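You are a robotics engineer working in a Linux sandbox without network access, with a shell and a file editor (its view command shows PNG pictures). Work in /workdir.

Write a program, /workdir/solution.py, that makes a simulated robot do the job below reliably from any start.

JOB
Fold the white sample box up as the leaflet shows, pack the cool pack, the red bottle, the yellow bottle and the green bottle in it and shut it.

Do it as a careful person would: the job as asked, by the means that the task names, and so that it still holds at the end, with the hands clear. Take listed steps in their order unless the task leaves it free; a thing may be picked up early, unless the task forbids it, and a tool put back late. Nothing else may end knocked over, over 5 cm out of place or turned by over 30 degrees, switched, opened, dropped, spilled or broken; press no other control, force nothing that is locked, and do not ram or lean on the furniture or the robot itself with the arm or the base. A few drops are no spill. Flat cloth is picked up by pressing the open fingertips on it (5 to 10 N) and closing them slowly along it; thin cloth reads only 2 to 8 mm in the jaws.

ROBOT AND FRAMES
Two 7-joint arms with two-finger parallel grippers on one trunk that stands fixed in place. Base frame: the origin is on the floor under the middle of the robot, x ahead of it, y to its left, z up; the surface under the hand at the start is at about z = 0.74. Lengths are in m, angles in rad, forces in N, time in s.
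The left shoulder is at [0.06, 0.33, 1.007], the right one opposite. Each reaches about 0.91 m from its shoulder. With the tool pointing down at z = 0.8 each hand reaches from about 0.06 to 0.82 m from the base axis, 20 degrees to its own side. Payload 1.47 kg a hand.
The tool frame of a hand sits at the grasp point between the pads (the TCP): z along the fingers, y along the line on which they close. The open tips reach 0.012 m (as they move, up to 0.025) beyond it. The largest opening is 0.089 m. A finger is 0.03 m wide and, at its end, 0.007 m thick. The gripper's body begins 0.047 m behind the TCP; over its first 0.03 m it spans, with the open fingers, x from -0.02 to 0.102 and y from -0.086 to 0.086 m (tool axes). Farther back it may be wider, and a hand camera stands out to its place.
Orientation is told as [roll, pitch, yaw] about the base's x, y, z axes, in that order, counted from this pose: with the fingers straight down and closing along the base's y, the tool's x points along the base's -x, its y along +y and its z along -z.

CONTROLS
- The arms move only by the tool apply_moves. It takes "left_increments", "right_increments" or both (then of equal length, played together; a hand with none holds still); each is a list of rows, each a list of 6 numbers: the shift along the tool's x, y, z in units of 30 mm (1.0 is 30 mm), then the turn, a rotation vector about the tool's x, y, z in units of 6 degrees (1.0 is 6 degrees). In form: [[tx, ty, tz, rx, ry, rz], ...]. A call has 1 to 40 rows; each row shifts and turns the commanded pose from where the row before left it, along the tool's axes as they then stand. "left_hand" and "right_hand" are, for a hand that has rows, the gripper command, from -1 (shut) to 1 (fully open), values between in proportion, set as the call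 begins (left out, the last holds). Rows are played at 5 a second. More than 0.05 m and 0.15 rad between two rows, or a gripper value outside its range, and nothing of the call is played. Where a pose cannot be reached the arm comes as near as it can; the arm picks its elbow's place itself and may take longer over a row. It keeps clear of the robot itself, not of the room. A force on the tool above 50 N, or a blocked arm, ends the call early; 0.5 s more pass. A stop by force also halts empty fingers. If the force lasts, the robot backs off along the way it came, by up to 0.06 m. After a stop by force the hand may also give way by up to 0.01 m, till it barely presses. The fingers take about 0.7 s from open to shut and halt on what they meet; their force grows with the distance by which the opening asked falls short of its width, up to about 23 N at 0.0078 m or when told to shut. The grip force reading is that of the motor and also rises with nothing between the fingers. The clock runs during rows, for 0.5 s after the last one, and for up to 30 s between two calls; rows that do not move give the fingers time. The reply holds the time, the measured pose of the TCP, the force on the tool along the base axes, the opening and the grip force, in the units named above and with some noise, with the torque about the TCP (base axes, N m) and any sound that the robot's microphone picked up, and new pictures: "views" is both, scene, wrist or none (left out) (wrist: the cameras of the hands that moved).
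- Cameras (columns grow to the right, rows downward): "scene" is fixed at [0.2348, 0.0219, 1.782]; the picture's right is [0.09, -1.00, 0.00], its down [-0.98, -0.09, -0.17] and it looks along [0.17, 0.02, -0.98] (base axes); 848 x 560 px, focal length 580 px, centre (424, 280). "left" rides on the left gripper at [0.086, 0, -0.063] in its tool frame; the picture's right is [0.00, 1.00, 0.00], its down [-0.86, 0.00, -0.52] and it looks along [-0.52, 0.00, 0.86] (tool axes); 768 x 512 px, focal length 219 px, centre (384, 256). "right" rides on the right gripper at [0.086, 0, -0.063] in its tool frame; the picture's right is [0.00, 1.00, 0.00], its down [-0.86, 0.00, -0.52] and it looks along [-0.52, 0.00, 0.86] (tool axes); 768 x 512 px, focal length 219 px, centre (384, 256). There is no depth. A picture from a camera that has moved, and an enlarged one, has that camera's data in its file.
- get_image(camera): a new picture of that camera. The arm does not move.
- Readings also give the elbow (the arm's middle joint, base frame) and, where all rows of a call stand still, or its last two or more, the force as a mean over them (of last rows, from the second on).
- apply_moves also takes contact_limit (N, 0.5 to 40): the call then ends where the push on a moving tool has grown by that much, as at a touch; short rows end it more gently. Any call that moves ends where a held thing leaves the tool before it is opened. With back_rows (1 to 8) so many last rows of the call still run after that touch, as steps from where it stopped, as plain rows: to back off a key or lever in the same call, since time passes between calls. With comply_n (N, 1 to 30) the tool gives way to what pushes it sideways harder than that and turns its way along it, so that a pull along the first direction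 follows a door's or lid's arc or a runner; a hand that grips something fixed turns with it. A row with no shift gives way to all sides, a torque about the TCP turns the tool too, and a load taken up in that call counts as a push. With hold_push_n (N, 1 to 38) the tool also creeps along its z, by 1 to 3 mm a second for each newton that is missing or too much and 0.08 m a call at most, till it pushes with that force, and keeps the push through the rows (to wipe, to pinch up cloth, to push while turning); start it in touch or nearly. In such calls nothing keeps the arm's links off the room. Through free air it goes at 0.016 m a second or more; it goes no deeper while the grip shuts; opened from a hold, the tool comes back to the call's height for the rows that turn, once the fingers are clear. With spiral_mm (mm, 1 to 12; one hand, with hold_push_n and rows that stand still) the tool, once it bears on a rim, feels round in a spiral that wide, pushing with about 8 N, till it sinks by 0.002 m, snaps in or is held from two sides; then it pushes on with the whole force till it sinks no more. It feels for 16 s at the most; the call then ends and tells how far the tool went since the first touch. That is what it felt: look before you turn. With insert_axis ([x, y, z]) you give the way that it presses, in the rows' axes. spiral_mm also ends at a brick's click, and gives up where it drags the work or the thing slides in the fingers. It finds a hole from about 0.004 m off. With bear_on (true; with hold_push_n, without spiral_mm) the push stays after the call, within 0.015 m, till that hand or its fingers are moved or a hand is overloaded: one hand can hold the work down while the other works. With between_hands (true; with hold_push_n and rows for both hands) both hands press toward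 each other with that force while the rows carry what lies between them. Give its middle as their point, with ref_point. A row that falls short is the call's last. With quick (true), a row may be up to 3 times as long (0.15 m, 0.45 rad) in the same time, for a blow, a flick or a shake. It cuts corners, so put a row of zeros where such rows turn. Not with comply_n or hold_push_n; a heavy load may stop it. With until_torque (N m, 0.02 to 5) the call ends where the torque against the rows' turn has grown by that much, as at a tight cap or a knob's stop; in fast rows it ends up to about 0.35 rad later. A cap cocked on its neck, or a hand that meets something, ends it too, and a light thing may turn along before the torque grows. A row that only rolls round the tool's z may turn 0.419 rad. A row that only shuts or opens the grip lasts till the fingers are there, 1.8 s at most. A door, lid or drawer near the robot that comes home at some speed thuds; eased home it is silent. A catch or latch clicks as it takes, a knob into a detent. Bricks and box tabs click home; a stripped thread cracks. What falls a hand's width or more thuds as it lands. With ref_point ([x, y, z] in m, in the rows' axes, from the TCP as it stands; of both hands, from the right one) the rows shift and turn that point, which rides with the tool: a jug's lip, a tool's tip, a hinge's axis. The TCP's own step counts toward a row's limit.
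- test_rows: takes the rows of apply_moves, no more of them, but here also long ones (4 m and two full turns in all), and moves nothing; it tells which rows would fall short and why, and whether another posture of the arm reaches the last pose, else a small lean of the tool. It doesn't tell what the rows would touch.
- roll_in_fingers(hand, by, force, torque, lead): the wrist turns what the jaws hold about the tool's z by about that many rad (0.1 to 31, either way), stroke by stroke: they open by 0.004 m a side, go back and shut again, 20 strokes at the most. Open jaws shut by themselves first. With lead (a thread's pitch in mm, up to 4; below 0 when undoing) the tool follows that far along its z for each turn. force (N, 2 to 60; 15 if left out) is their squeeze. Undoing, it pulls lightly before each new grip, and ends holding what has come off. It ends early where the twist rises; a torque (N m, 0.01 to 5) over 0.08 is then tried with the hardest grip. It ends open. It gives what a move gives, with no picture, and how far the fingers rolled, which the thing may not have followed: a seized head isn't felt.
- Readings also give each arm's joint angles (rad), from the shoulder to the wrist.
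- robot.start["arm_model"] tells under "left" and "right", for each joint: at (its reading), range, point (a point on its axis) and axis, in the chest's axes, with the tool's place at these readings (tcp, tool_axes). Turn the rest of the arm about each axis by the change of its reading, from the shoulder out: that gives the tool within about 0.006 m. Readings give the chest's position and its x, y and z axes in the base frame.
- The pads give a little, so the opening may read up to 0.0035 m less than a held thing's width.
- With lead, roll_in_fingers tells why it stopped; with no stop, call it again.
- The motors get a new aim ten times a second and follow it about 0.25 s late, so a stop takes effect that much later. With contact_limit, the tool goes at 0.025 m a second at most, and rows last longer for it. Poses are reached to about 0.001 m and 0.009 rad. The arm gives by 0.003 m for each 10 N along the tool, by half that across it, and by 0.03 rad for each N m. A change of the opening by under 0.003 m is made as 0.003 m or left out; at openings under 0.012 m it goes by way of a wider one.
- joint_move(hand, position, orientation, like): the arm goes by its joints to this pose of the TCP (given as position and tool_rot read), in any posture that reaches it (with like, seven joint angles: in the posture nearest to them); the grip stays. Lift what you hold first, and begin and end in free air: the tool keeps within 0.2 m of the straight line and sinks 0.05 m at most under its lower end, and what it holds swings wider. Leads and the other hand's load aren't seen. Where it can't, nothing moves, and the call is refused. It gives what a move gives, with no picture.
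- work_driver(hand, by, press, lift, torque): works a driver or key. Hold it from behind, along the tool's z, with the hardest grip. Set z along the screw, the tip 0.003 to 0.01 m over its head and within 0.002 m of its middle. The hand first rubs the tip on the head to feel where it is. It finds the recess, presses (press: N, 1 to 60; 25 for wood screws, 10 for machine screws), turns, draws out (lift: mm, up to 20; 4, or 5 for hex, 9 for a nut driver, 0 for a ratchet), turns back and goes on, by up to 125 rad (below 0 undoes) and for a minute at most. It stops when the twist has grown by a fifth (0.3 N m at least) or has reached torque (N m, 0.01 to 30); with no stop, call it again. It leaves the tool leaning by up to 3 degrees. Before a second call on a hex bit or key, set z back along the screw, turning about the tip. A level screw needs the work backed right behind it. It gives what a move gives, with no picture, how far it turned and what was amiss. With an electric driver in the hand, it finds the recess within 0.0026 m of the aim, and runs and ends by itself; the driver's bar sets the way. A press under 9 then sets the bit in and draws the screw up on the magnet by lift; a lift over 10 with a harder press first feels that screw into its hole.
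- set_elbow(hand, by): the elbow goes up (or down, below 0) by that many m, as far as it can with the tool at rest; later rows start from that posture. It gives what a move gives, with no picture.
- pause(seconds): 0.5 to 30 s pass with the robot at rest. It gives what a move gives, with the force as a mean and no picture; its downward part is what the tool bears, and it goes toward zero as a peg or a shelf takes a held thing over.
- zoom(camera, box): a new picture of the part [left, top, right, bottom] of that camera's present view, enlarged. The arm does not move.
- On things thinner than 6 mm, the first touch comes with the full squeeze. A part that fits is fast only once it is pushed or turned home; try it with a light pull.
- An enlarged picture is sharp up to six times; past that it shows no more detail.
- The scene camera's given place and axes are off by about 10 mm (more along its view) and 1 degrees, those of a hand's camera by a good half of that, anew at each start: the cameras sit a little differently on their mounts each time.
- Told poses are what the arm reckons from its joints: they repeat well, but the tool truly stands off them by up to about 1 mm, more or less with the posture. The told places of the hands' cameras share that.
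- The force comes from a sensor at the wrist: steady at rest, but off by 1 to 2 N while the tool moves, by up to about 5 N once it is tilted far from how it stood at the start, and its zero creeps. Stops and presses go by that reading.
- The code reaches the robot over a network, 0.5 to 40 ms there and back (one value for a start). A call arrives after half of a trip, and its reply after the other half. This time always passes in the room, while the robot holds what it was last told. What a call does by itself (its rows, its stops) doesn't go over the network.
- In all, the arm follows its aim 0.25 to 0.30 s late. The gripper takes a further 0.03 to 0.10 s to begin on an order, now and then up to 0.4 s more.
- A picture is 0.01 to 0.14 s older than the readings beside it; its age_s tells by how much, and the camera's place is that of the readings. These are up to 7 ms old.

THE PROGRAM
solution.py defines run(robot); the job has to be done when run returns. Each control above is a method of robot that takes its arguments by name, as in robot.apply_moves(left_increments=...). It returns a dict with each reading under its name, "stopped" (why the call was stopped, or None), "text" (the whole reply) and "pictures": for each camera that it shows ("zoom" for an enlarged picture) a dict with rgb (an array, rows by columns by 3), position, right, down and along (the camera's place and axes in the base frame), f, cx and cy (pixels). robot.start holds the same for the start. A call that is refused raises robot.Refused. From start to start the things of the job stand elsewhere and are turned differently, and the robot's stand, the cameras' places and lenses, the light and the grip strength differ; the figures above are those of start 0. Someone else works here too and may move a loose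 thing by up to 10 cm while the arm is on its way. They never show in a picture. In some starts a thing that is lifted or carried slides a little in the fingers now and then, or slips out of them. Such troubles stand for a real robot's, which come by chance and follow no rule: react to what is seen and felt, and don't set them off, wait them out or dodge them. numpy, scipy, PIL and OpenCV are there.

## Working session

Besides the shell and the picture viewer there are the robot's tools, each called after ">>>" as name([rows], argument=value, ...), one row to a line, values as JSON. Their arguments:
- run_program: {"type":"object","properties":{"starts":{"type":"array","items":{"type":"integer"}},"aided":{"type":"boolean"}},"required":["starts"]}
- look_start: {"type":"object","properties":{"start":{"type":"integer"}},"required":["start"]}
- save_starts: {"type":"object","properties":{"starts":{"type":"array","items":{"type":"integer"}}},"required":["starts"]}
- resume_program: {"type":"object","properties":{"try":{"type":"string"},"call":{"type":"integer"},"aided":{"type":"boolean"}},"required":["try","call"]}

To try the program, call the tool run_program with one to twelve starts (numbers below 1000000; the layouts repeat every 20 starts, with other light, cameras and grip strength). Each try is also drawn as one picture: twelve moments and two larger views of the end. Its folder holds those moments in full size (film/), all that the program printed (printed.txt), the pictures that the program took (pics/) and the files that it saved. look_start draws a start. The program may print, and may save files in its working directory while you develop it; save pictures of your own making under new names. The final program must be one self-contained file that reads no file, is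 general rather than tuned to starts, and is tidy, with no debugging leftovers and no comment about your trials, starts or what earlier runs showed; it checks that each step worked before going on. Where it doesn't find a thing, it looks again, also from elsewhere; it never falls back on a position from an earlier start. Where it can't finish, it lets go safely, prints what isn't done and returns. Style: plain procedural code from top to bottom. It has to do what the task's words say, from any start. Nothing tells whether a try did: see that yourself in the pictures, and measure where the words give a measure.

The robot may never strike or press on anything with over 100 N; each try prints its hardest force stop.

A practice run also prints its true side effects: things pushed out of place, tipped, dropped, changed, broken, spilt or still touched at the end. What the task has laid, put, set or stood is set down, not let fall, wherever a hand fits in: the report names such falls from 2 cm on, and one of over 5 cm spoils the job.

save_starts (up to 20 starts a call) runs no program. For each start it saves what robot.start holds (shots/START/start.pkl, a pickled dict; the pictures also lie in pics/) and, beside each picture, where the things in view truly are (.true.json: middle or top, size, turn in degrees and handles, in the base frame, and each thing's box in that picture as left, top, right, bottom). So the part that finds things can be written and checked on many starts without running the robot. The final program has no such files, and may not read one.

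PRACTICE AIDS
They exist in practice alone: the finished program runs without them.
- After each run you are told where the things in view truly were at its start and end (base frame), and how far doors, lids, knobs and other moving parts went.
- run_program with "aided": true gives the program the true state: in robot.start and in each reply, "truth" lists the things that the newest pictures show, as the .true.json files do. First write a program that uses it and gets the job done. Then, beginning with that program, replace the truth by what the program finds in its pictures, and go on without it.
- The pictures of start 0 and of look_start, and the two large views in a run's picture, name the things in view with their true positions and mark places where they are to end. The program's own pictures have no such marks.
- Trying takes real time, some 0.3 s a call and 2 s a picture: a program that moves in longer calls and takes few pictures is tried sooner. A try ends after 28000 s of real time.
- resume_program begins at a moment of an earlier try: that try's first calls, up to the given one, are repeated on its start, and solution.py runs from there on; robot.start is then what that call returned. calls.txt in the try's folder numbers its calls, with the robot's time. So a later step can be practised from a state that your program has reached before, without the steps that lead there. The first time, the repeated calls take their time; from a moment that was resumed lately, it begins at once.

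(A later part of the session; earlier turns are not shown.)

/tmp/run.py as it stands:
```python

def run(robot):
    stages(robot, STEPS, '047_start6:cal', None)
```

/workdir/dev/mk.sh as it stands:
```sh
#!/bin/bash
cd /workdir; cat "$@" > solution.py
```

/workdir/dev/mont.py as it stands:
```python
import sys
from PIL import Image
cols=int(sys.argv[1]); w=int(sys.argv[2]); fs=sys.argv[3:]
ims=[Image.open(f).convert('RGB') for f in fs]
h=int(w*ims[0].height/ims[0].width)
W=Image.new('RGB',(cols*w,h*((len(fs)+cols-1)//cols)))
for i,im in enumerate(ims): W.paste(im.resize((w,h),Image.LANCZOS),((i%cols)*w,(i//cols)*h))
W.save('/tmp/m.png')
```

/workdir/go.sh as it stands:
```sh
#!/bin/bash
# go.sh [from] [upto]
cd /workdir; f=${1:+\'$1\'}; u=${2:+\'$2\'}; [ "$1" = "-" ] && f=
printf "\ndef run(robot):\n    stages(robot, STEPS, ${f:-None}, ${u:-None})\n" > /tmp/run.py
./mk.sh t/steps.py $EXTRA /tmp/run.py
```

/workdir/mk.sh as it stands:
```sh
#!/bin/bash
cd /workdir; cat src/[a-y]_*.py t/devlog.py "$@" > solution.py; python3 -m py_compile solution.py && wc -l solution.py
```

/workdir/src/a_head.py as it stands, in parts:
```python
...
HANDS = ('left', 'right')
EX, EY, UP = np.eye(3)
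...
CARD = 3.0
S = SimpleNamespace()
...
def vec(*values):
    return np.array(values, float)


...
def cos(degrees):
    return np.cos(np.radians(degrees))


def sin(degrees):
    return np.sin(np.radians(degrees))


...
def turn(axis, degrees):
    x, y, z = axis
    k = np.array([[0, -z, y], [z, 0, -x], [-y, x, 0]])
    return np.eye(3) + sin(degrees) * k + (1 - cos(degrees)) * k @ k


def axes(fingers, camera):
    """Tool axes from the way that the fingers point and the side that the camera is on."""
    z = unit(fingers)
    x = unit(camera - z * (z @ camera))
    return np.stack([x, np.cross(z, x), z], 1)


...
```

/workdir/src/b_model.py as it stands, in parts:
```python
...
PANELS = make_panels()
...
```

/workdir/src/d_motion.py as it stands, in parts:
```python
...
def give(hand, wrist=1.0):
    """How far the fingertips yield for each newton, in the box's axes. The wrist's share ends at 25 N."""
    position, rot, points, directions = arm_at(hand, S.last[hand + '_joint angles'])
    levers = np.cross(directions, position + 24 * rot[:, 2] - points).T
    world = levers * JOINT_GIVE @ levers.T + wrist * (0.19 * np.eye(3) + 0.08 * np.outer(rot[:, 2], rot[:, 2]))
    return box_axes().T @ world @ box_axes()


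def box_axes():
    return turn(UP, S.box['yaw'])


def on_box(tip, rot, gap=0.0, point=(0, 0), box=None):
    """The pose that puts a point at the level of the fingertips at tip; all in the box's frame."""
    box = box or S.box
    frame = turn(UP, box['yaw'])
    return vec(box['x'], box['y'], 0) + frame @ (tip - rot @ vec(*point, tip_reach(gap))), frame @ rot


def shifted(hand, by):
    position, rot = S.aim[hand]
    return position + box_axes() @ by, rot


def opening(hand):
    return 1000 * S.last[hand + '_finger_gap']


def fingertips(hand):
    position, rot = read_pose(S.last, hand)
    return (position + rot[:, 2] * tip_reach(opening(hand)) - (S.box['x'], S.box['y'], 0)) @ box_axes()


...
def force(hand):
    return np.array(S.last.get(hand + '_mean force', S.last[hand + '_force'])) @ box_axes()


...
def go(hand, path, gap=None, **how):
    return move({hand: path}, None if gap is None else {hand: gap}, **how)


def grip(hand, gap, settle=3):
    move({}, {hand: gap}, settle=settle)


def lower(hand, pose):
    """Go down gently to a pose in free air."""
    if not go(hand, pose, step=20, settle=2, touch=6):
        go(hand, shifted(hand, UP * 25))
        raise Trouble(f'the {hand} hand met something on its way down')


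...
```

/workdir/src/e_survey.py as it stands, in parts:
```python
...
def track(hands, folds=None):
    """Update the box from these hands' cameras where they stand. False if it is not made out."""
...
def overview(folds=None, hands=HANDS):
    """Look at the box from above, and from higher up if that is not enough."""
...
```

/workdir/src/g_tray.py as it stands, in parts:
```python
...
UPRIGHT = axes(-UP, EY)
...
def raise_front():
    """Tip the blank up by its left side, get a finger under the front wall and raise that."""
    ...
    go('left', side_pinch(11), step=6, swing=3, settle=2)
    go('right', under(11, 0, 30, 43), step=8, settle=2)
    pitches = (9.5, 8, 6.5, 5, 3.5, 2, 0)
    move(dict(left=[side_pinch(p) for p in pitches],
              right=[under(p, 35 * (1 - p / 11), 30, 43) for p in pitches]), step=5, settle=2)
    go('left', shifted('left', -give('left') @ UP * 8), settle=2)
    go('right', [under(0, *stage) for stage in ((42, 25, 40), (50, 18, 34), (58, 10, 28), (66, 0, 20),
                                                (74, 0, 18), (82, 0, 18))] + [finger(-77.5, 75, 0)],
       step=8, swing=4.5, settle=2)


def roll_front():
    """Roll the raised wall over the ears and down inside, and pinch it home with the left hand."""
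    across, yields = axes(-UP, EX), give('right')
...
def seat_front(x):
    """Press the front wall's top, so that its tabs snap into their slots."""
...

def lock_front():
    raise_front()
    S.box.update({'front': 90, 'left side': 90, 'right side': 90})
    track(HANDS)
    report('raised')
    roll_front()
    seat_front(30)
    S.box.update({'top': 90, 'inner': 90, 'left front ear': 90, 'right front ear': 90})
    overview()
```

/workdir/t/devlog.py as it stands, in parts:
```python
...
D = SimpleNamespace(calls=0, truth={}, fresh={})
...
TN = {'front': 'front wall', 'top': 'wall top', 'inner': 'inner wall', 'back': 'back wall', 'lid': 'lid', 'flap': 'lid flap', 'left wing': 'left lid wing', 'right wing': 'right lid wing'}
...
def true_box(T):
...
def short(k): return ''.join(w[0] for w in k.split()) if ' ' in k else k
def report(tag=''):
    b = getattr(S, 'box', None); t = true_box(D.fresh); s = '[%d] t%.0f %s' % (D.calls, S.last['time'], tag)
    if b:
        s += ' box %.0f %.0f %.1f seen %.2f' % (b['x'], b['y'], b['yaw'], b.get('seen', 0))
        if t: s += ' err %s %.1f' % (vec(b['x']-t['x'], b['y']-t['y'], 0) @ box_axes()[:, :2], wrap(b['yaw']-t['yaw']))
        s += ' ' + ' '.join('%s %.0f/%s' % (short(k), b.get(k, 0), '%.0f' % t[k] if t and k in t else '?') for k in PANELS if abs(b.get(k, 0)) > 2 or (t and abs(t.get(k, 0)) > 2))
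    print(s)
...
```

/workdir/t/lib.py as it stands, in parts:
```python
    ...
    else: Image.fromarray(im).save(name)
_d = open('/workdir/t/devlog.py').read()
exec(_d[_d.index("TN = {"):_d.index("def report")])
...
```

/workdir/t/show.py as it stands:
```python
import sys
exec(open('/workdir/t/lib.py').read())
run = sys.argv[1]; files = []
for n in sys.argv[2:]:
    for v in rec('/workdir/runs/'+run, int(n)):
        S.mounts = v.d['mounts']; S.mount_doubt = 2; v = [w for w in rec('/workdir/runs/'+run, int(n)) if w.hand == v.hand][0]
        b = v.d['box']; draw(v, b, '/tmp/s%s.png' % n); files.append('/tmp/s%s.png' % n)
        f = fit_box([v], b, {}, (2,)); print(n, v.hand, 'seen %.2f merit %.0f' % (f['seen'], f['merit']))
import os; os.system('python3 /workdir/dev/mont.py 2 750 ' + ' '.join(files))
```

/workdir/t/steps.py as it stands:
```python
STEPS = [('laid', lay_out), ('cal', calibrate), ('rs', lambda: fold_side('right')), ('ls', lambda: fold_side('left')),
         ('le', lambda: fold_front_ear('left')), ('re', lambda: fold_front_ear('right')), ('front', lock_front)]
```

```bash
cd /workdir; sed -n '/^115 /,$p' runs/050_start6/trace.txt | cut -c1-190; grep -h "^a70\|^d64\|^low\|^stop\|^90\|^let go\|^over\|^hold\|^alone\|^shut\|^free\|^side" runs/02[789]*/printed.txt runs/03[01]*/printed.txt | cut -c1-170
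```

```text
115 track:678<overview:693<fold_front_ear:993 right true [0.4 1.1] 0.3 ls 66 lfe 87 lbe -6 rs 65 rfe 87
116 travel:562<hover:879<raise_front:1016 | L7 tip[-96.7  11.8  71.2] F[ 0.1 -0.1  0.5] g50.0 | R7 tip[136.8 -30.6  69.6] F[ 0.3  0.1 -0.6] g0.0
117 track:678<stayed:701<hover:880 left true [1.1 0.5] 0.1 ls 66 lfe 87 lbe -6 rs 65 rfe 87
118 track:678<stayed:701<hover:880 right true [1.1 0.5] 0.1 ls 66 lfe 87 lbe -6 rs 65 rfe 87
119 lower:517<raise_front:1017<lock_front:1080 | L6 tip[-100.2   10.8    9.3] F[0.3 0.  0.3] g50.0
120 raise_front:1018<lock_front:1080 | L6 tip[-96.8  11.2   8.5] F[-0.7  0.2  3.7] g2.8
121 lower:517<raise_front:1021<lock_front:1080 | L0 tip[-96.6  11.1   8.4] F[-0.2 -0.5  3.7] g2.8 | R4 tip[136.8 -31.3  31.8] F[ 0.2  0.6 -0.2] g0.0
122 raise_front:1022<lock_front:1080 | L0 tip[-98.1  11.5   8.5] F[-2.9  0.8  3.8] g3.2 | R6 tip[107.5 -30.5  31.6] F[ 5.  -0.5  1.1] g0.0
123 raise_front:1023<lock_front:1080 | L0 tip[-96.6  11.6   8.7] F[-0.4 -0.3  3.7] g2.8 | R17 tip[  22.2 -185.3   69.8] F[ 0.4  0.4 -0.2] g0.0
124 lower:517<raise_front:1024<lock_front:1080 | L0 tip[-96.6  11.4   8.7] F[ 0.  -0.9  3.9] g2.8 | R6 tip[  21.6 -178.5    7.5] F[ 0.3  0.6 -0.2] g0.0
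125 raise_front:1025<lock_front:1080 | L6 tip[-96.7  14.   26.2] F[0.  0.  0.3] g2.8
126 raise_front:1026<lock_front:1080 | R6 tip[  21.4 -147.     6.4] F[ 0.8 -0.6 -0.1] g0.0
127 raise_front:1028<lock_front:1080 | L9 tip[-96.3  13.5   8.7] F[-1.4  4.   3.1] g3.2 | R9 tip[  22.  -136.3    5.5] F[ 1.4 -3.5 -0.4] g0.0
128 raise_front:1030<lock_front:1080 | L3 tip[-96.3  13.5   8.7] F[-1.3  3.  10.8] g3.2
129 raise_front:1031<lock_front:1080 | L0 tip[-96.   12.6   7.9] F[-1.1  1.7 10. ] g3.2 | R20 tip[ 21.5 -77.8  74.4] F[ 0.6 -1.3 -0.7] g0.0
130 track:678<lock_front:1082 left true [0.3 3.2] 0.6 front 87 top 6 inner 5 ls 91 lfe 89 lbe -6 rs 73 rfe 88
131 track:678<lock_front:1082 right true [0.3 3.2] 0.6 front 87 top 6 inner 5 ls 91 lfe 89 lbe -6 rs 73 rfe 88
132 roll_front:1051<lock_front:1084 | L0 tip[-94.8  11.    7.6] F[1.5 2.6 7.8] g3.2 | R12 tip[ 26.8 -29.1  61.9] F[ 0.1 -3.   2.7] g0.0
133 roll_front:1053<lock_front:1084 | L0 tip[-94.8   9.8   7.5] F[2.3 1.6 7.5] g3.2 | R21 tip[ 26.4 -28.3  39.3] F[ 0.6 11.1 30.2] g0.0
134 roll_front:1056<lock_front:1084 | R10 tip[ 27.  -26.5  42.4] F[ 0.4 -0.1  2.8] g0.0 STOP
135  left true [2.2 0.3] 0.0 front 91 top 75 inner 26 ls 90 lfe 101 lbe -6 rs 91 rfe 114
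136  right true [2.2 0.3] 0.0 front 91 top 75 inner 26 ls 90 lfe 100 lbe -6 rs 91 rfe 114
side [107.2 -29.1  32. ] [ 5.6 -0.9  2.3] [-5.  1.  1.] g 0.0 [0.0, -0.0, -0.0, 90.4, 92.1, 90.3, 89.3] [-2. -1.  2.] -63.0 0 8
side [  20.9 -185.2   70. ] [-0.4  0.2  0.4] [0. 0. 0.] g 0.0 [0.0, -0.0, -0.0, 90.0, 92.1, 90.3, 89.3] [ 0. -1.  2.] -63.0 0 10
hold [-96.1  14.2   7.3] [-1.2  2.8  8.2] [ 1. -3. -1.] g 3.2 [18.9, 10.0, 8.7, 92.0, 76.0, 90.3, 89.2] [0. 4. 5.] -62.0 2 18
90 [ 20.3 -77.8  75.1] [-0.1 -1.6 -1. ] [-1.  1.  9.] g 0.0 [88.2, 6.2, 5.3, 91.0, 76.0, 90.3, 89.2] [0. 2. 3.] -62.0 1 21
shut [ 19.4 -52.8  16.2] [ 1.5 -4.4  6. ] [-1.  3.  8.] g 43.6 [89.3, 94.4, 8.6, 89.8, 91.8, 90.3, 101.1] [1. 2. 1.] -62.0 0 52
shut [ 19.6 -58.   15.7] [ 1.6 -4.6  5.1] [-1.  3.  7.] g 34.0 [90.5, 77.4, 2.6, 89.8, 86.9, 90.3, 97.4] [1. 2. 1.] -62.0 0 55
shut [ 19.2 -59.4  15.7] [ 0.8 -0.   2.8] [-1.  3.  7.] g 34.0 [88.6, 78.0, 3.9, 89.8, 86.7, 90.3, 95.4] [1. 2. 1.] -62.0 0 58
shut [ 19.  -64.2  15.5] [0.3 0.3 3.7] [-1.  2.  7.] g 34.4 [82.8, 82.7, 5.1, 89.8, 86.4, 90.3, 89.4] [1. 2. 1.] -62.0 0 61
free [ 19.5 -62.7 107.8] [ 0.1  0.4 -0.3] [ 0. -0.  0.] g 29.6 [51.7, 52.4, 1.5, 89.8, 76.0, 90.1, 89.3] [1. 1. 2.] -63.0 0 65
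free [ 19.  -62.6 107.5] [0.1 0.4 0. ] [-0. -0.  0.] g 29.2 [51.7, 52.4, 1.5, 77.7, 76.0, 90.1, 89.3] [1. 1. 2.] -63.0 0 69
free [  19.9 -124.7   84.8] [ 0.3  0.3 -0.3] [-1.  2.  9.] g 0.0 [50.9, 44.7, 1.5, 89.9, 76.0, 90.3, 89.3] [ 0. -0.  1.] -63.0 0 9
shut [ 20.3 -51.3  37.3] [ 3.2 -0.1 22.3] [1. 1. 7.] g 41.6 [90.3, 86.0, 13.5, 89.8, 91.9, 90.3, 115.0] [ 0. -0.  1.] -63.0 0 22
shut [ 20.3 -51.8  37.4] [ 3.8  1.8 29.3] [1. 1. 6.] g 40.8 [90.3, 84.8, 15.6, 89.8, 91.9, 90.3, 114.1] [ 0. -0.  1.] -63.0 0 25
shut [ 20.2 -52.6  37.8] [ 4.3  4.2 31.8] [1. 1. 6.] g 38.4 [90.2, 83.2, 18.9, 89.8, 91.9, 90.3, 112.9] [ 0. -0.  1.] -63.0 0 28
shut [ 20.2 -53.2  37.5] [ 6.7 -1.3 32.8] [1. 1. 6.] g 36.4 [90.3, 80.3, 24.4, 89.8, 92.0, 90.3, 111.5] [ 0. -0.  1.] -63.0 0 31
free [ 21.1 -65.7  74.5] [ 0.1  0.2 -0.1] [-0. -0.  1.] g 30.0 [53.6, 50.3, 11.2, 89.9, 76.0, 88.8, 89.3] [ 1. -2.  2.] -63.0 0 35
free [ 21.  -65.7  74.4] [ 0.2  0.4 -0.2] [ 0. -0.  0.] g 30.0 [53.1, 49.8, 11.2, 77.6, 76.0, 88.8, 89.3] [ 0. -0.  2.] -63.0 0 39
a70 [ 19.5 -28.5  62.1] [ 0.3 -2.6  2.7] [0. 2. 8.] g 0.0 [91.7, 56.3, 12.0, 89.7, 79.5, 115.1, 105.6] [1. 3. 1.] -62.0 0 4
free [  20.  -124.4   85.4] [ 0.3  0.5 -0.2] [0. 1. 7.] g 0.0 [51.7, 51.6, 24.9, 89.8, 76.0, 89.4, 86.4] [ 1. -2.  1.] -63.0 0 22
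shut [ 20.6 -52.8  37.2] [ 4.4 -2.6 23.3] [0. 1. 6.] g 39.2 [89.7, 55.7, 53.7, 89.9, 92.6, 89.6, 119.3] [ 1. -2.  1.] -63.0 0 35
shut [ 20.3 -53.5  37. ] [ 4.  -1.  29.6] [1. 1. 6.] g 36.0 [90.9, 48.8, 61.8, 89.7, 92.6, 97.3, 118.8] [ 1. -2.  1.] -63.0 0 38
shut [ 20.2 -53.7  36.6] [ 3.3  5.1 29.8] [1. 1. 6.] g 36.4 [90.9, 48.0, 63.2, 89.8, 92.6, 98.2, 118.2] [ 1. -2.  1.] -63.0 0 41
shut [ 20.2 -53.6  36.6] [ 5.4  0.1 30.1] [1. 1. 5.] g 35.6 [91.5, 43.5, 68.9, 89.7, 92.5, 110.2, 117.5] [ 1. -2.  1.] -63.0 0 44
free [ 20.  -64.8 101.8] [-0.4  0.5 -0.3] [-0. -0.  2.] g 30.0 [52.4, 51.7, 36.4, 90.1, 76.0, 90.3, 87.4] [-0. -1.  2.] -63.0 0 48
free [ 19.8 -64.8 101.7] [ 0.   0.7 -0.3] [-0. -0.  0.] g 30.0 [52.4, 51.7, 36.4, 77.7, 76.0, 90.3, 87.4] [-0. -1.  2.] -63.0 0 52
a70 [ 19.4 -28.4  62.5] [-0.1 -2.7  2.5] [0. 3. 8.] g 0.0 [91.7, 55.9, 12.0, 89.7, 79.5, 115.1, 105.3] [1. 3. 1.] -62.0 0 4
free [ 21.8 -77.8  86.8] [ 0.1  0.5 -0.2] [ 0. -2. 10.] g 0.0 [52.2, 56.7, 33.5, 89.9, 76.0, 89.4, 84.5] [ 1. -4.  1.] -63.0 0 34
free [ 21.7 -77.6  86.6] [ 0.1  0.7 -0.1] [0. 1. 0.] g 0.0 [52.2, 56.7, 33.5, 77.7, 76.0, 89.4, 84.5] [ 1. -4.  2.] -63.0 0 38
a70 [ 24.5 -29.1  61.6] [-0.4 -2.9  2.9] [1. 2. 8.] g 0.0 [91.7, 56.1, 12.3, 89.5, 79.5, 114.2, 105.5] [1. 4. 1.] -62.0 0 4
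d64 [ 24.8 -40.1  15.5] [-0.3  4.8  3. ] [ 1. -1. 10.] g 0.0 [87.7, 89.2, 58.3, 89.8, 89.2, 89.4, 89.4] [ 1. -3.  1.] -64.0 0 7
low [ 25.2 -38.5   6.4] [0.4 3.1 2.6] [ 1. -1. 10.] g 0.0 [88.3, 95.4, 57.1, 89.8, 89.7, 89.5, 89.5] [ 1. -3.  1.] -64.0 0 10
stop [ 25.3 -38.4   5.5] [ 0.4  0.2 15.9] [ 1. -0.  9.] g 0.0 [88.4, 96.2, 57.1, 89.9, 89.9, 89.5, 89.5] [ 1. -3.  1.] -64.0 0 13
let go [ 25.2 -38.4   5.4] [ 0.6 -0.1 16.3] [ 0. -0.  0.] g 0.0 [88.3, 96.3, 57.0, 89.9, 89.9, 89.5, 89.5] [ 1. -3.  1.] -64.0 0 17
over [-63.8 -55.5   6.6] [-0.2 -0.5  1. ] [ 0. -0. 16.] g 54.8 [88.4, 96.4, 56.8, 89.9, 89.9, None, None] [ 1. -3.  1.] -64.0 0 21
hold [-63.4 -60.2   6.3] [-0.5  2.3  2.6] [ 0.  0. 16.] g 28.4 [88.5, 96.8, 60.5, 90.0, 90.0, None, None] [ 1. -3.  1.] -64.0 0 25
alone [-63.3 -60.9   6.2] [-0.3  0.6  3.4] [ 0.  1. -0.] g 28.8 [88.4, 96.4, 58.6, 89.9, 89.9, None, None] [ 1. -4.  1.] -63.0 0 28
shut [-63.  -68.4   6.9] [ 0.  -0.2  3.6] [-0.  1. -0.] g 9.2 [90.2, 71.4, 108.8, 88.2, 88.2, 89.7, None] [ 0. -2.  1.] -62.0 0 31
free [ 45.1 -25.2  79.8] [ 0.1  0.5 -0.1] [ 0. -0.  0.] g 0.0 [89.4, 78.0, 100.9, 88.4, 88.4, None, None] [ 0. -0.  2.] -63.0 0 35
```

```bash
cd /workdir; python3 - <<'E'
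p='src/g_tray.py'; s=open(p).read()
s=s.replace("""def lock_front():
    raise_front()
    S.box.update({'front': 90, 'left side': 90, 'right side': 90})
    track(HANDS)
    report('raised')
    roll_front()
""","""def lock_front():
    roll_front()
""")
s=s.replace("""       step=8, swing=4.5, settle=2)

""","""       step=8, swing=4.5, settle=2)
    S.box.update({'front': 87, 'top': 6, 'inner': 5, 'left side': 90, 'right side': 75})
    track(HANDS)

""")
open(p,'w').write(s)
p='t/devlog.py'; s=open(p).read()
s+='''
def peek(tag='', cams=('scene',)):
    T = {}
    for c in cams: S.robot.get_image(camera=c); T.update(D.fresh)
    t = true_box(T) or {}
    print(tag, ' '.join('%s%s F%s' % (h[0].upper(), fingertips(h), force(h)) for h in HANDS if h in D.peek),
          vec(t['x']-S.box['x'], t['y']-S.box['y'], 0) @ box_axes()[:, :2] if t else '', ' '.join('%s %.0f' % (short(k), T['box '+TN.get(k, k)]['now']) for k in D.show if 'box '+TN.get(k, k) in T))
D.peek = ('right',); D.show = list(PANELS)[1:]
'''
open(p,'w').write(s)
E
sed -i "s/('front', lock_front)/('raised', lambda: raise_front()), ('front', lambda: lock_front())/" t/steps.py
cat > t/x.py <<'E'
def lock_front():
    D.show = ['front', 'top', 'inner', 'left side', 'right side', 'left front ear', 'right front ear']
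    across, yields = axes(-UP, EX), give('right')
    def finger(y, z, push=(0, 0), rot=across):
        return on_box(vec(25, y, z) + yields @ vec(0, *push), rot)
    def over(angle, radius):
        return finger(-76 + radius * sin(angle) - 1.5 * cos(angle), 44.7 + radius * cos(angle) + 1.5 * sin(angle), (4 * cos(angle), -5 * sin(angle)))
    go('right', [over(*stage) for stage in ((10, 32), (20, 34), (30, 37))], step=8, settle=2); peek('30', ('scene', 'right'))
    go('right', [over(*stage) for stage in ((40, 40), (50, 43), (60, 46))] + [finger(-28, 63, (1, -5))], step=8, settle=2); peek('70', ('scene', 'right'))
    for y, z in ((-30, 55), (-33, 50), (-37, 46), (-40, 42), (-42, 38), (-43, 32), (-43, 26)):
        go('right', finger(y, z, (-1, -4)), step=4, settle=2); peek('%d %d' % (y, z), ('scene', 'right'))
        if force('right')[2] > 15: break
E
EXTRA=t/x.py ./go.sh 050_start6:re
```

```text
1203 solution.py
```

>>> resume_program(try="050_start6", call=115, aided=true)

```text
start 6: the program ran to its end; ended at 254 s after 40 calls; force stops 0; side effects: lab box inner is still touched; lab box left side is still touched; picture: runs/051_start6/film.png
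truly, at the start (base frame, m): white sample box middle [0.473, 0.152, 0.741], turned -4.0 degrees; cool pack middle [0.52, -0.296, 0.758], turned -68.0 degrees; white sample box inside top [0.473, 0.154, 0.743], turned -4.0 degrees; red bottle middle [0.421, -0.214, 0.763], turned -68.0 degrees; yellow bottle middle [0.477, -0.191, 0.763], turned -68.0 degrees; green bottle middle [0.532, -0.168, 0.763], turned -68.0 degrees; white sample board middle [0.497, -0.24, 0.744], turned -68.0 degrees; white sample box front wall middle [0.466, 0.061, 0.741], turned to -0.0 degrees (shut 90.0, open 0.0); white sample box left side middle [0.355, 0.16, 0.741], turned to 0.0 degrees (shut 90.0, open 0.0); white sample box wall top middle [0.465, 0.037, 0.741], turned to -0.0 degrees (shut 90.0, open 0.0); white sample box back wall middle [0.479, 0.243, 0.741], turned to -0.0 degrees (shut 90.0, open 0.0); white sample box left front ear middle [0.349, 0.067, 0.741], turned to -0.0 degrees (shut 90.0, open 0.0); white sample box inner wall middle [0.463, 0.012, 0.741], turned to 0.0 degrees (shut 90.0, open 0.0); white sample box left back ear middle [0.361, 0.25, 0.741], turned to 0.0 degrees (shut 90.0, open 0.0); white sample box right side middle [0.591, 0.144, 0.741], turned to 0.0 degrees (shut 90.0, open 0.0); white sample box right front ear middle [0.584, 0.051, 0.741], turned to -0.0 degrees (shut 90.0, open 0.0)
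truly, at the end (base frame, m): white sample box middle [0.439, 0.211, 0.741], turned -56.0 degrees; cool pack middle [0.52, -0.296, 0.758], turned -68.0 degrees; white sample box inside top [0.441, 0.212, 0.743], turned -56.0 degrees; red bottle middle [0.421, -0.214, 0.763], turned -68.0 degrees; yellow bottle middle [0.477, -0.191, 0.763], turned -68.0 degrees; green bottle middle [0.532, -0.168, 0.763], turned -68.0 degrees; white sample box left side middle [0.386, 0.292, 0.763], turned to 89.8 degrees (shut 90.0, open 0.0); white sample box inner wall middle [0.4, 0.185, 0.782], turned to 11.4 degrees (shut 90.0, open 0.0); white sample box wall top middle [0.379, 0.172, 0.784], turned to 94.0 degrees (shut 90.0, open 0.0); white sample box front wall middle [0.379, 0.171, 0.763], turned to 81.5 degrees (shut 90.0, open 0.0); white sample box right front ear middle [0.431, 0.122, 0.762], turned to 109.5 degrees (shut 90.0, open 0.0); white sample box left back ear middle [0.459, 0.344, 0.763], turned to -5.9 degrees (shut 90.0, open 0.0); white sample box left front ear middle [0.346, 0.233, 0.763], turned to 89.1 degrees (shut 90.0, open 0.0); white sample box right side middle [0.492, 0.132, 0.763], turned to 92.2 degrees (shut 90.0, open 0.0); white sample box back wall middle [0.515, 0.262, 0.741], turned to 0.0 degrees (shut 90.0, open 0.0); white sample box right back ear middle [0.567, 0.182, 0.763], turned to -0.8 degrees (shut 90.0, open 0.0)
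truly, parts that move: white sample box front wall turns from 90 (shut) to 0 (open) degrees: -0 at the start, -0 to 91.6 on the way, 81.5 at the end; white sample box left side turns from 90 (shut) to 0 (open) degrees: 0 at the start, 0 to 143.5 on the way, 89.8 at the end; white sample box wall top turns from 90 (shut) to 0 (open) degrees: -0 at the start, -0 to 94 on the way, 94 at the end; white sample box back wall turns from 90 (shut) to 0 (open) degrees: -0 at the start, -0 to 5.8 on the way, 0 at the end; white sample box left front ear turns from 90 (shut) to 0 (open) degrees: -0 at the start, -19 to 168.8 on the way, 89.1 at the end; white sample box inner wall turns from 90 (shut) to 0 (open) degrees: 0 at the start, 0 to 12.7 on the way, 11.4 at the end; white sample box left back ear turns from 90 (shut) to 0 (open) degrees: 0 at the start, -19 to 0 on the way, -5.9 at the end; white sample box right side turns from 90 (shut) to 0 (open) degrees: 0 at the start, 0 to 140 on the way, 92.2 at the end
[131] t241 raised box 439 213 -56.0 seen 0.79 err [-0.8  0.5] 0.1 front 88/87 top 6/6 inner 5/5 ls 91/91 lfe 86/90 lbe -7/-6 rs 74/73 rfe 85/89
30 R[ 26.8 -59.1  76.2] F[ 0.3 -4.1  0.2] [2.1 1.4] front 92 top 17 inner 13 ls 89 rs 73 lfe 111 rfe 95
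70 R[ 26.9 -29.3  61.8] F[-0.5 -2.9  2.9] [1.7 1.6] front 92 top 56 inner 12 ls 90 rs 76 lfe 113 rfe 111
-30 55 R[ 26.8 -28.8  57. ] F[-0.8  1.4  4.7] [2.1 1.1] front 91 top 64 inner 12 ls 90 rs 79 lfe 98 rfe 114
-33 50 R[ 26.8 -30.3  52.4] F[-0.   2.6  5.3] [ 1.8 -0.1] front 90 top 70 inner 12 ls 90 rs 82 lfe 90 rfe 116
-37 46 R[ 26.9 -34.3  49.6] F[-0.2  2.9  6.1] [ 1.8 -0.4] front 86 top 78 inner 12 ls 90 rs 84 lfe 89 rfe 114
-40 42 R[ 27.  -37.3  44.9] F[-0.2  2.   5.9] [ 1.8 -0.4] front 82 top 90 inner 11 ls 90 rs 90 lfe 89 rfe 110
-42 38 R[ 27.  -38.1  42.6] F[0.3 3.4 7.2] [ 1.8 -0.4] front 81 top 94 inner 11 ls 90 rs 92 lfe 89 rfe 110
-43 32 R[ 26.9 -38.1  42.1] F[ 0.8 -0.1 15.8] [ 2.  -0.5] front 82 top 94 inner 11 ls 90 rs 92 lfe 89 rfe 110
[155] t254 front box 439 213 -56.0 seen 0.79 err [-2.   0.5] 0.2 front 88/82 top 6/94 inner 5/11 ls 91/90 lfe 86/89 lbe -7/-6 rs 74/92 rfe 85/110
```

```bash
cd /workdir; cat > t/x.py <<'E'
def lock_front():
    D.show = ['front', 'top', 'inner', 'left side', 'right side', 'left front ear', 'right front ear']
    span = 80
    def finger(y, z, side=97, push=(0, 0)):
        tilt = np.degrees(np.arcsin(max(0, z - 30) / span))
        middle = vec(side - span / 2 * cos(tilt), y, z - span / 2 * sin(tilt)) + yields @ vec(0, *push)
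        return on_box(middle, axes(vec(-sin(tilt), 0, -cos(tilt)), EY), span)
    def edge(angle):
        return finger(-85.5 - 90.3 * cos(angle), 90.3 * sin(angle) - 17, 113)
    def over(angle, radius, side):
        return finger(-84 + radius * sin(angle) - 1.5 * cos(angle), 44.7 + radius * cos(angle) + 1.5 * sin(angle), side, (4 * cos(angle), -5 * sin(angle)))
    def inside(angle, radius, push):
        return finger(-48.5 + radius * cos(angle) + 1.5 * sin(angle), 46 - radius * sin(angle), 98, push)
    yields = give('right'); C = ('scene', 'right')
    go('right', [on_box(vec(20, y, z), axes(-UP, EX)) for y, z in ((-110, 66), (-160, 50))], step=15); peek('off', C)
    go('right', finger(-172, 50, 113), span, settle=2); peek('open', C); yields = give('right')
    go('right', [edge(a) for a in range(40, 91, 10)], step=10, settle=2); peek('90', C)
    go('right', [over(a, r, 113) for a, r in ((10, 32), (20, 34), (30, 37), (40, 40))], step=8, settle=2); peek('40', C)
    go('right', [over(45, 41.5, 97), over(50, 43, 97), over(60, 46, 97), finger(-20, 63, 97, (1, -5))], step=8, settle=2); peek('70', C)
    for y, z in ((-22, 55), (-25, 50), (-26, 46)):
        go('right', finger(y, z, 97, (-1, -4)), step=4, settle=2); peek('%d %d' % (y, z), C)
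    for a, r, push in ((15, 27, (-2, -4)), (30, 30, (-3, -5)), (45, 33, (-4, -5)), (57, 36, (-4, -4))):
        go('right', inside(a, r, push), step=4, settle=2); peek('in %d' % a, C)
        if force('right')[2] > 15: return
    go('right', finger(-30, 3, 101, (-4, 0)), step=4, settle=2); peek('low', C)
    go('right', finger(-30, 3, 101, (-2, -8)), step=4, settle=2); peek('press', C)
    grip('left', 30); peek('let go', C); D.peek = HANDS
    rot = turn(EY, -12) @ axes(-UP, -EX)
    go('left', shifted('left', vec(-10, 0, 60)))
    go('left', on_box(vec(-66, -53, 70), rot, 55), 55, settle=2)
    lower('left', on_box(vec(-62, -53, 10), rot, 55)); peek('over', C)
    for gap in (40, 28):
        go('left', on_box(vec(-62, gap / 2 - 72, 10), rot, gap), gap, step=4, settle=1)
    go('right', [finger(-27, 8, 103), on_box(vec(75, -20, 80), UPRIGHT, span)], step=10); peek('alone', C)
    go('left', on_box(vec(-62, -65.6, 10), rot, 10), 0, step=3, settle=4); peek('shut', C)
    grip('left', 30)
    go('left', [shifted('left', UP * 90), shifted('left', vec(-40, 0, 110))]); peek('free', C)
E
EXTRA=t/x.py ./go.sh 051_start6:raised
```

```text
1228 solution.py
```

>>> resume_program(try="051_start6", call=131, aided=true)

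```text
start 6: the program ran to its end; ended at 282 s after 53 calls; force stops 0; side effects: lab box is still touched; lab box right side is still touched; picture: runs/052_start6/film.png
truly, at the start (base frame, m): white sample box middle [0.473, 0.152, 0.741], turned -4.0 degrees; cool pack middle [0.52, -0.296, 0.758], turned -68.0 degrees; white sample box inside top [0.473, 0.154, 0.743], turned -4.0 degrees; red bottle middle [0.421, -0.214, 0.763], turned -68.0 degrees; yellow bottle middle [0.477, -0.191, 0.763], turned -68.0 degrees; green bottle middle [0.532, -0.168, 0.763], turned -68.0 degrees; white sample board middle [0.497, -0.24, 0.744], turned -68.0 degrees; white sample box front wall middle [0.466, 0.061, 0.741], turned to -0.0 degrees (shut 90.0, open 0.0); white sample box left side middle [0.355, 0.16, 0.741], turned to 0.0 degrees (shut 90.0, open 0.0); white sample box wall top middle [0.465, 0.037, 0.741], turned to -0.0 degrees (shut 90.0, open 0.0); white sample box back wall middle [0.479, 0.243, 0.741], turned to -0.0 degrees (shut 90.0, open 0.0); white sample box left front ear middle [0.349, 0.067, 0.741], turned to -0.0 degrees (shut 90.0, open 0.0); white sample box inner wall middle [0.463, 0.012, 0.741], turned to 0.0 degrees (shut 90.0, open 0.0); white sample box left back ear middle [0.361, 0.25, 0.741], turned to 0.0 degrees (shut 90.0, open 0.0); white sample box right side middle [0.591, 0.144, 0.741], turned to 0.0 degrees (shut 90.0, open 0.0); white sample box right front ear middle [0.584, 0.051, 0.741], turned to -0.0 degrees (shut 90.0, open 0.0)
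truly, at the end (base frame, m): white sample box middle [0.425, 0.203, 0.741], turned -62.0 degrees; cool pack middle [0.52, -0.296, 0.758], turned -68.0 degrees; white sample box inside top [0.427, 0.204, 0.743], turned -62.0 degrees; red bottle middle [0.421, -0.214, 0.763], turned -68.0 degrees; yellow bottle middle [0.477, -0.191, 0.763], turned -68.0 degrees; green bottle middle [0.532, -0.168, 0.763], turned -68.0 degrees; white sample box right side middle [0.472, 0.117, 0.763], turned to 86.9 degrees (shut 90.0, open 0.0); white sample box right front ear middle [0.4, 0.109, 0.764], turned to 87.2 degrees (shut 90.0, open 0.0); white sample box left front ear middle [0.33, 0.239, 0.77], turned to 87.5 degrees (shut 90.0, open 0.0); white sample box inner wall middle [0.357, 0.166, 0.796], turned to 29.1 degrees (shut 90.0, open 0.0); white sample box left side middle [0.377, 0.293, 0.762], turned to 74.3 degrees (shut 90.0, open 0.0); white sample box front wall middle [0.353, 0.164, 0.759], turned to 51.6 degrees (shut 90.0, open 0.0); white sample box wall top middle [0.342, 0.158, 0.779], turned to 57.0 degrees (shut 90.0, open 0.0); white sample box right back ear middle [0.551, 0.16, 0.763], turned to -0.8 degrees (shut 90.0, open 0.0); white sample box back wall middle [0.505, 0.246, 0.741], turned to -0.0 degrees (shut 90.0, open 0.0); white sample box left back ear middle [0.455, 0.338, 0.761], turned to -5.9 degrees (shut 90.0, open 0.0)
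truly, parts that move: white sample box front wall turns from 90 (shut) to 0 (open) degrees: -0 at the start, -0 to 91.7 on the way, 51.6 at the end; white sample box left side turns from 90 (shut) to 0 (open) degrees: 0 at the start, 0 to 92.1 on the way, 74.3 at the end; white sample box wall top turns from 90 (shut) to 0 (open) degrees: -0 at the start, -0 to 98.3 on the way, 57 at the end; white sample box back wall turns from 90 (shut) to 0 (open) degrees: -0 at the start, -0 to 5.8 on the way, -0 at the end; white sample box left front ear turns from 90 (shut) to 0 (open) degrees: -0 at the start, -0 to 113.1 on the way, 87.5 at the end; white sample box inner wall turns from 90 (shut) to 0 (open) degrees: 0 at the start, 0 to 56.3 on the way, 29.1 at the end; white sample box left back ear turns from 90 (shut) to 0 (open) degrees: 0 at the start, -5.9 to 0 on the way, -5.9 at the end; white sample box right side turns from 90 (shut) to 0 (open) degrees: 0 at the start, 0 to 92.1 on the way, 86.9 at the end
-0.5] [ 1.4 -1.1] front 88 top 4 inner 4 ls 90 rs 73 lfe 89 rfe 89
40 R[ 82.8 -60.2  51.8] F[ 0.7 -4.8  0.3] [1.3 3.1] front 92 top 20 inner 12 ls 89 rs 73 lfe 113 rfe 96
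70 R[ 64.  -19.6  46.2] F[ 1.4 -1.   2.6] [0.1 1.3] front 91 top 57 inner 11 ls 90 rs 83 lfe 103 rfe 98
-22 55 R[ 63.  -20.7  44.4] F[1.2 1.7 3.6] [-0.  -1.4] front 90 top 65 inner 12 ls 90 rs 84 lfe 90 rfe 99
-25 50 R[ 61.6 -23.9  41.2] F[0.8 2.1 3.6] [ 0.2 -1.7] front 85 top 76 inner 12 ls 90 rs 85 lfe 89 rfe 93
-26 46 R[ 60.7 -25.   39.4] F[0.5 1.9 3.2] [ 0.2 -1.7] front 85 top 81 inner 12 ls 90 rs 87 lfe 89 rfe 92
in 15 R[ 60.4 -22.   35.9] F[-0.   1.2  4.3] [ 0.2 -1.7] front 88 top 88 inner 12 ls 90 rs 89 lfe 90 rfe 96
in 30 R[ 58.8 -22.5  32.2] F[-0.6  1.7  4.9] [ 0.1 -1.9] front 89 top 97 inner 13 ls 90 rs 91 lfe 90 rfe 95
in 45 R[ 57.7 -24.5  25.3] F[-1.9  1.8  6.4] [ 0.3 -2. ] front 90 top 98 inner 25 ls 90 rs 92 lfe 90 rfe 93
   [165] STOP stopped in row 3 (right hand): the held thing left the tool; the commanded pose is now the
in 57 R[ 58.  -29.8  15.6] F[0.4 3.2 5.2] [ 0.4 -2.6] front 90 top 98 inner 42 ls 90 rs 92 lfe 90 rfe 92
   [169] STOP stopped in row 3 (right hand): the held thing left the tool; the commanded pose is now the
low R[ 61.7 -32.5   1. ] F[0.7 3.3 1.7] [-0.1 -4. ] front 89 top 98 inner 56 ls 90 rs 91 lfe 90 rfe 90
press R[ 61.6 -32.5   1. ] F[0.7 3.8 5.5] [-0.2 -3.8] front 89 top 97 inner 56 ls 90 rs 91 lfe 90 rfe 90
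let go R[ 61.3 -32.7   1. ] F[0.5 3.1 5.9] [ -0.6 -10.8] front 88 top 94 inner 47 ls 90 rs 90 lfe 89 rfe 89
   [181] STOP stopped in row 3 (left hand): the force on the tool changed by as much as was asked; the c
  ~^^
  File "solution.py", line 1188, in <lambda>
    ('le', lambda: fold_front_ear('left')), ('re', lambda: fold_front_ear('right')), ('raised', lambda: raise_front()), ('front', lambda: lock_front())]
                                                                                                                                          ~~~~~~~~~~^^
  File "solution.py", line 1219, in lock_front
    lower('left', on_box(vec(-62, -53, 10), rot, 55)); peek('over', C)
    ~~~~~^^^^^^^^^^^^^^^^^^^^^^^^^^^^^^^^^^^^^^^^^^^^
  File "solution.py", line 519, in lower
    raise Trouble(f'the {hand} hand met something on its way down')
<run_path>.Trouble: the left hand met something on its way down

[184] t282 failed box 439 213 -56.0 seen 0.79 err [-0.9 16.9] 5.9 front 88/52 top 6/57 inner 5/29 ls 91/74 lfe 86/88 lbe -7/-6 rs 74/87 rfe 85/87
```

```bash
cd /workdir; python3 - <<'E'
p='t/x.py'; s=open(p).read()
a=s.index("    for a, r, push in ((15, 27")
s=s[:a]+'''    for a, r, x, push in ((15, 27, 98, (-2, -4)), (30, 30, 98, (-3, -5)), (42, 32, 136.5, (-4, -5)), (57, 35, 136.5, (-4, -4))):
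        go('right', inside(a, r, push, x), step=6, settle=2); peek('in %d' % a, C)
        if force('right')[2] > 15: return
    go('right', on_box(vec(96.5, -29, 8) + yields @ vec(0, -4, -2), UPRIGHT, CARD), 0, step=2, settle=4); peek('clamp', C); print(opening('right'))
    grip('left', 30); peek('let go', C); D.peek = HANDS
    rot = axes(-UP, -EX)
    go('left', shifted('left', vec(-10, 0, 60)))
    go('left', on_box(vec(-50, -65.6, 70), rot, 70), 70, settle=2); peek('above', ('left',))
    lower('left', on_box(vec(-50, -65.6, 9), rot, 10)); peek('over', C)
    grip('left', 0, 5); peek('shut', C); print(opening('left'))
    grip('left', 30)
    go('left', [shifted('left', UP * 90), shifted('left', vec(-40, 0, 110))]); peek('free', C)
    grip('right', 20); go('right', shifted('right', UP * 70)); peek('free', C)
    grip('right', 0, 0); seat_front(30); peek('seated', C); print(S.clicks)
    S.box.update({'top': 90, 'inner': 90, 'left front ear': 90, 'right front ear': 90, 'right side': 90, 'front': 90})
    overview()
'''
s=s.replace("def inside(angle, radius, push):","def inside(angle, radius, push, x):").replace("46 - radius * sin(angle), 98, push)","46 - radius * sin(angle), x, push)")
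open(p,'w').write(s)
E
EXTRA=t/x.py ./go.sh 051_start6:raised; head -4 runs/052_start6/printed.txt
```

```text
1228 solution.py
off R[  21.8 -159.9   49.6] F[ 0.1  0.3 -0.4] [ 0.9 -0.7] front 42 top 1 inner 1 ls 90 rs 73 lfe 88 rfe 87
open R[  75.4 -171.7   39.9] F[ 0.2  0.4 -0.2] [ 0.9 -1.5] front 42 top 1 inner 1 ls 90 rs 73 lfe 88 rfe 87
90 R[ 81.5 -85.9  51.7] F[-0.3 -0.9 -0.5] [ 1.4 -1.1] front 88 top 4 inner 4 ls 90 rs 73 lfe 89 rfe 89
40 R[ 82.8 -60.2  51.8] F[ 0.7 -4.8  0.3] [1.3 3.1] front 92 top 20 inner 12 ls 89 rs 73 lfe 113 rfe 96
```

>>> resume_program(try="051_start6", call=131, aided=true)

```text
start 6: the program ran to its end; ended at 303 s after 69 calls; force stops 0; side effects: none; picture: runs/053_start6/film.png
truly, at the start (base frame, m): white sample box middle [0.473, 0.152, 0.741], turned -4.0 degrees; cool pack middle [0.52, -0.296, 0.758], turned -68.0 degrees; white sample box inside top [0.473, 0.154, 0.743], turned -4.0 degrees; red bottle middle [0.421, -0.214, 0.763], turned -68.0 degrees; yellow bottle middle [0.477, -0.191, 0.763], turned -68.0 degrees; green bottle middle [0.532, -0.168, 0.763], turned -68.0 degrees; white sample board middle [0.497, -0.24, 0.744], turned -68.0 degrees; white sample box front wall middle [0.466, 0.061, 0.741], turned to -0.0 degrees (shut 90.0, open 0.0); white sample box left side middle [0.355, 0.16, 0.741], turned to 0.0 degrees (shut 90.0, open 0.0); white sample box wall top middle [0.465, 0.037, 0.741], turned to -0.0 degrees (shut 90.0, open 0.0); white sample box back wall middle [0.479, 0.243, 0.741], turned to -0.0 degrees (shut 90.0, open 0.0); white sample box left front ear middle [0.349, 0.067, 0.741], turned to -0.0 degrees (shut 90.0, open 0.0); white sample box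 inner wall middle [0.463, 0.012, 0.741], turned to 0.0 degrees (shut 90.0, open 0.0); white sample box left back ear middle [0.361, 0.25, 0.741], turned to 0.0 degrees (shut 90.0, open 0.0); white sample box right side middle [0.591, 0.144, 0.741], turned to 0.0 degrees (shut 90.0, open 0.0); white sample box right front ear middle [0.584, 0.051, 0.741], turned to -0.0 degrees (shut 90.0, open 0.0)
truly, at the end (base frame, m): white sample box middle [0.428, 0.203, 0.742], turned -56.0 degrees; cool pack middle [0.52, -0.296, 0.758], turned -68.0 degrees; white sample box inside top [0.429, 0.204, 0.743], turned -56.0 degrees; red bottle middle [0.421, -0.214, 0.763], turned -68.0 degrees; yellow bottle middle [0.477, -0.191, 0.763], turned -68.0 degrees; green bottle middle [0.532, -0.168, 0.763], turned -68.0 degrees; white sample box right side middle [0.482, 0.123, 0.763], turned to 88.7 degrees (shut 90.0, open 0.0); white sample box left side middle [0.374, 0.284, 0.763], turned to 88.7 degrees (shut 90.0, open 0.0); white sample box right back ear middle [0.557, 0.173, 0.763], turned to -0.8 degrees (shut 90.0, open 0.0); white sample box left back ear middle [0.447, 0.336, 0.763], turned to -5.9 degrees (shut 90.0, open 0.0); white sample box wall top middle [0.373, 0.167, 0.785], turned to 81.5 degrees (shut 90.0, open 0.0); white sample box inner wall middle [0.376, 0.169, 0.764], turned to 97.4 degrees (shut 90.0, open 0.0); white sample box back wall middle [0.503, 0.254, 0.742], turned to 0.0 degrees (shut 90.0, open 0.0); white sample box front wall middle [0.37, 0.165, 0.763], turned to 89.4 degrees (shut 90.0, open 0.0); white sample box right lid wing middle [0.637, 0.213, 0.742], turned to 1.0 degrees (shut 90.0, open 0.0); white sample box left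 lid wing middle [0.516, 0.393, 0.742], turned to 0.8 degrees (shut 90.0, open 0.0)
truly, parts that move: white sample box front wall turns from 90 (shut) to 0 (open) degrees: -0 at the start, -0 to 91.6 on the way, 89.4 at the end; white sample box left side turns from 90 (shut) to 0 (open) degrees: 0 at the start, 0 to 90.8 on the way, 88.7 at the end; white sample box wall top turns from 90 (shut) to 0 (open) degrees: -0 at the start, -0 to 98 on the way, 81.5 at the end; white sample box back wall turns from 90 (shut) to 0 (open) degrees: -0 at the start, -0.2 to 0.2 on the way, 0 at the end; white sample box left front ear turns from 90 (shut) to 0 (open) degrees: -0 at the start, -0 to 113.7 on the way, 89.4 at the end; white sample box inner wall turns from 90 (shut) to 0 (open) degrees: 0 at the start, 0 to 109 on the way, 97.4 at the end; white sample box left back ear turns from 90 (shut) to 0 (open) degrees: 0 at the start, -5.9 to 0 on the way, -5.9 at the end; white sample box right side turns from 90 (shut) to 0 (open) degrees: 0 at the start, 0 to 91.2 on the way, 88.7 at the end
160.2   49.7] F[ 0.1  0.7 -0.4] [ 0.7 -0.6] front 43 top 1 inner 1 ls 90 rs 73 lfe 88 rfe 87
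open R[  75.9 -172.6   40.2] F[ 0.2  0.4 -0.2] [ 0.9 -1.5] front 42 top 1 inner 1 ls 90 rs 73 lfe 88 rfe 87
90 R[ 81.2 -86.   51.2] F[-0.3 -1.1 -0.1] [ 1.4 -1.1] front 88 top 4 inner 4 ls 90 rs 73 lfe 89 rfe 89
40 R[ 82.4 -59.9  52.2] F[ 0.6 -4.5  0.3] [1.3 3.1] front 92 top 21 inner 12 ls 89 rs 73 lfe 114 rfe 96
70 R[ 64.  -20.1  46.3] F[ 1.4 -0.7  2.6] [-0.4  0.6] front 91 top 58 inner 11 ls 90 rs 84 lfe 98 rfe 97
-22 55 R[ 62.4 -20.9  43.2] F[1.2 1.9 3.5] [ 0.1 -1.6] front 90 top 68 inner 12 ls 90 rs 85 lfe 90 rfe 97
-25 50 R[ 61.3 -24.6  40.6] F[1.1 2.  3.2] [ 0.2 -2.2] front 85 top 78 inner 12 ls 90 rs 86 lfe 89 rfe 92
-26 46 R[ 60.3 -24.8  39. ] F[0.6 1.7 3. ] [ 0.2 -2.2] front 85 top 82 inner 12 ls 90 rs 87 lfe 89 rfe 92
in 15 R[ 60.  -22.2  35.6] F[0.1 1.5 4. ] [ 0.2 -2.2] front 88 top 89 inner 12 ls 90 rs 89 lfe 90 rfe 95
in 30 R[ 58.9 -22.9  31.7] F[-0.6  2.   4.7] [ 0.2 -2.2] front 90 top 97 inner 13 ls 90 rs 91 lfe 90 rfe 94
in 42 R[ 96.4 -25.1  24.4] F[-2.6  2.9  4.1] [ 1.  -3.5] front 90 top 98 inner 30 ls 90 rs 91 lfe 90 rfe 92
in 57 R[ 97.3 -29.8  17.8] F[-1.4  3.   4.2] [ 1.  -3.7] front 90 top 98 inner 43 ls 90 rs 91 lfe 90 rfe 92
clamp R[ 97.4 -29.4   6.8] F[-2.7  5.1  0.1] [ 1.9 -6.5] front 88 top 94 inner 43 ls 90 rs 90 lfe 89 rfe 89
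3.6
let go R[ 98.8 -32.    6.4] F[0.4 0.5 1.9] [  2.7 -12.3] front 88 top 94 inner 43 ls 90 rs 90 lfe 89 rfe 89
above L[-50.7 -66.6  69. ] F[ 0.1 -0.1  0.3] R[ 99.  -32.1   6.3] F[0.3 0.1 2.6] [  2.7 -12.3] front 88 top 94 inner 43 ls 90 rs 90 rfe 89
over L[-50.5 -66.4  15.1] F[ 0.  -0.1  0.2] R[ 99.  -32.1   6.2] F[0.1 0.1 2.3] [  2.9 -12.5] front 88 top 95 inner 43 ls 90 rs 90 rfe 89
shut L[-50.9 -70.1   6.2] F[ 0.3 -4.7  0.2] R[100.  -28.9   7.2] F[-0.2  5.   0.6] [ 4.5 -6.1] front 90 top 71 inner 109 ls 88 rs 90 rfe 90
9.6
free L[-90.3 -66.1 118.8] F[-0.   0.1  0.5] R[ 98.7 -32.2   6.2] F[ 0.1 -0.6  2.2] [  2.5 -12.7] front 90 top 78 inner 101 ls 88 rs 90 rfe 90
free L[-90.1 -66.2 118.5] F[0.1 0.1 0.5] R[ 99.1 -32.7  74.4] F[ 0.6  0.1 -0.2] [  1.9 -12.5] front 90 top 78 inner 101 ls 88 rs 90 rfe 90
   [194] HEARD click, click
seated L[-90.2 -66.1 118.5] F[ 0.2 -0.1  0.5] R[ 31.6 -65.9  59. ] F[ 0.   0.9 -0.3] [  2.2 -14.9] front 89 top 82 inner 97 ls 89 rs 89 rfe 90
2
[200] t303 front box 429 205 -55.9 seen 0.82 err [-0.4  2.4] 0.3 front 91/89 top 86/82 inner 86/97 ls 88/89 lfe 91/? lbe -5/-6 rs 89/89 rfe 90/?
```

```bash
cd /workdir; grep -h "^seat\|^free" runs/03[23]*/printed.txt | head -3 | cut -c1-150; python3 t/show.py 053_start6 199 200
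```

```text
seat [ 30.6 -65.6  46.3] [ 1.1 -1.1 21.5] [0. 0. 0.] g 0.0 [89.7, 84.3, 94.7, 88.8, 88.8] [-0.  0.  1.] -63.0 0 7
free [109.7   0.5  99.5] [0.1 0.2 0.2] [0. 0. 0.] g 0.0 [89.3, 84.7, 94.3, 88.8, 88.8] [-0.  0.  2.] -63.0 0 11
free [70.7 94.1 75.6] [-0.3  0.  -0.3] [0. 0. 1.] g 0.0 [0.2, 0.0, None, 0.0, None, None, 91.2] [ 0. -0.  2.] -92.0 0 26
199 left seen 0.32 merit 7
200 right seen 0.39 merit 24
```

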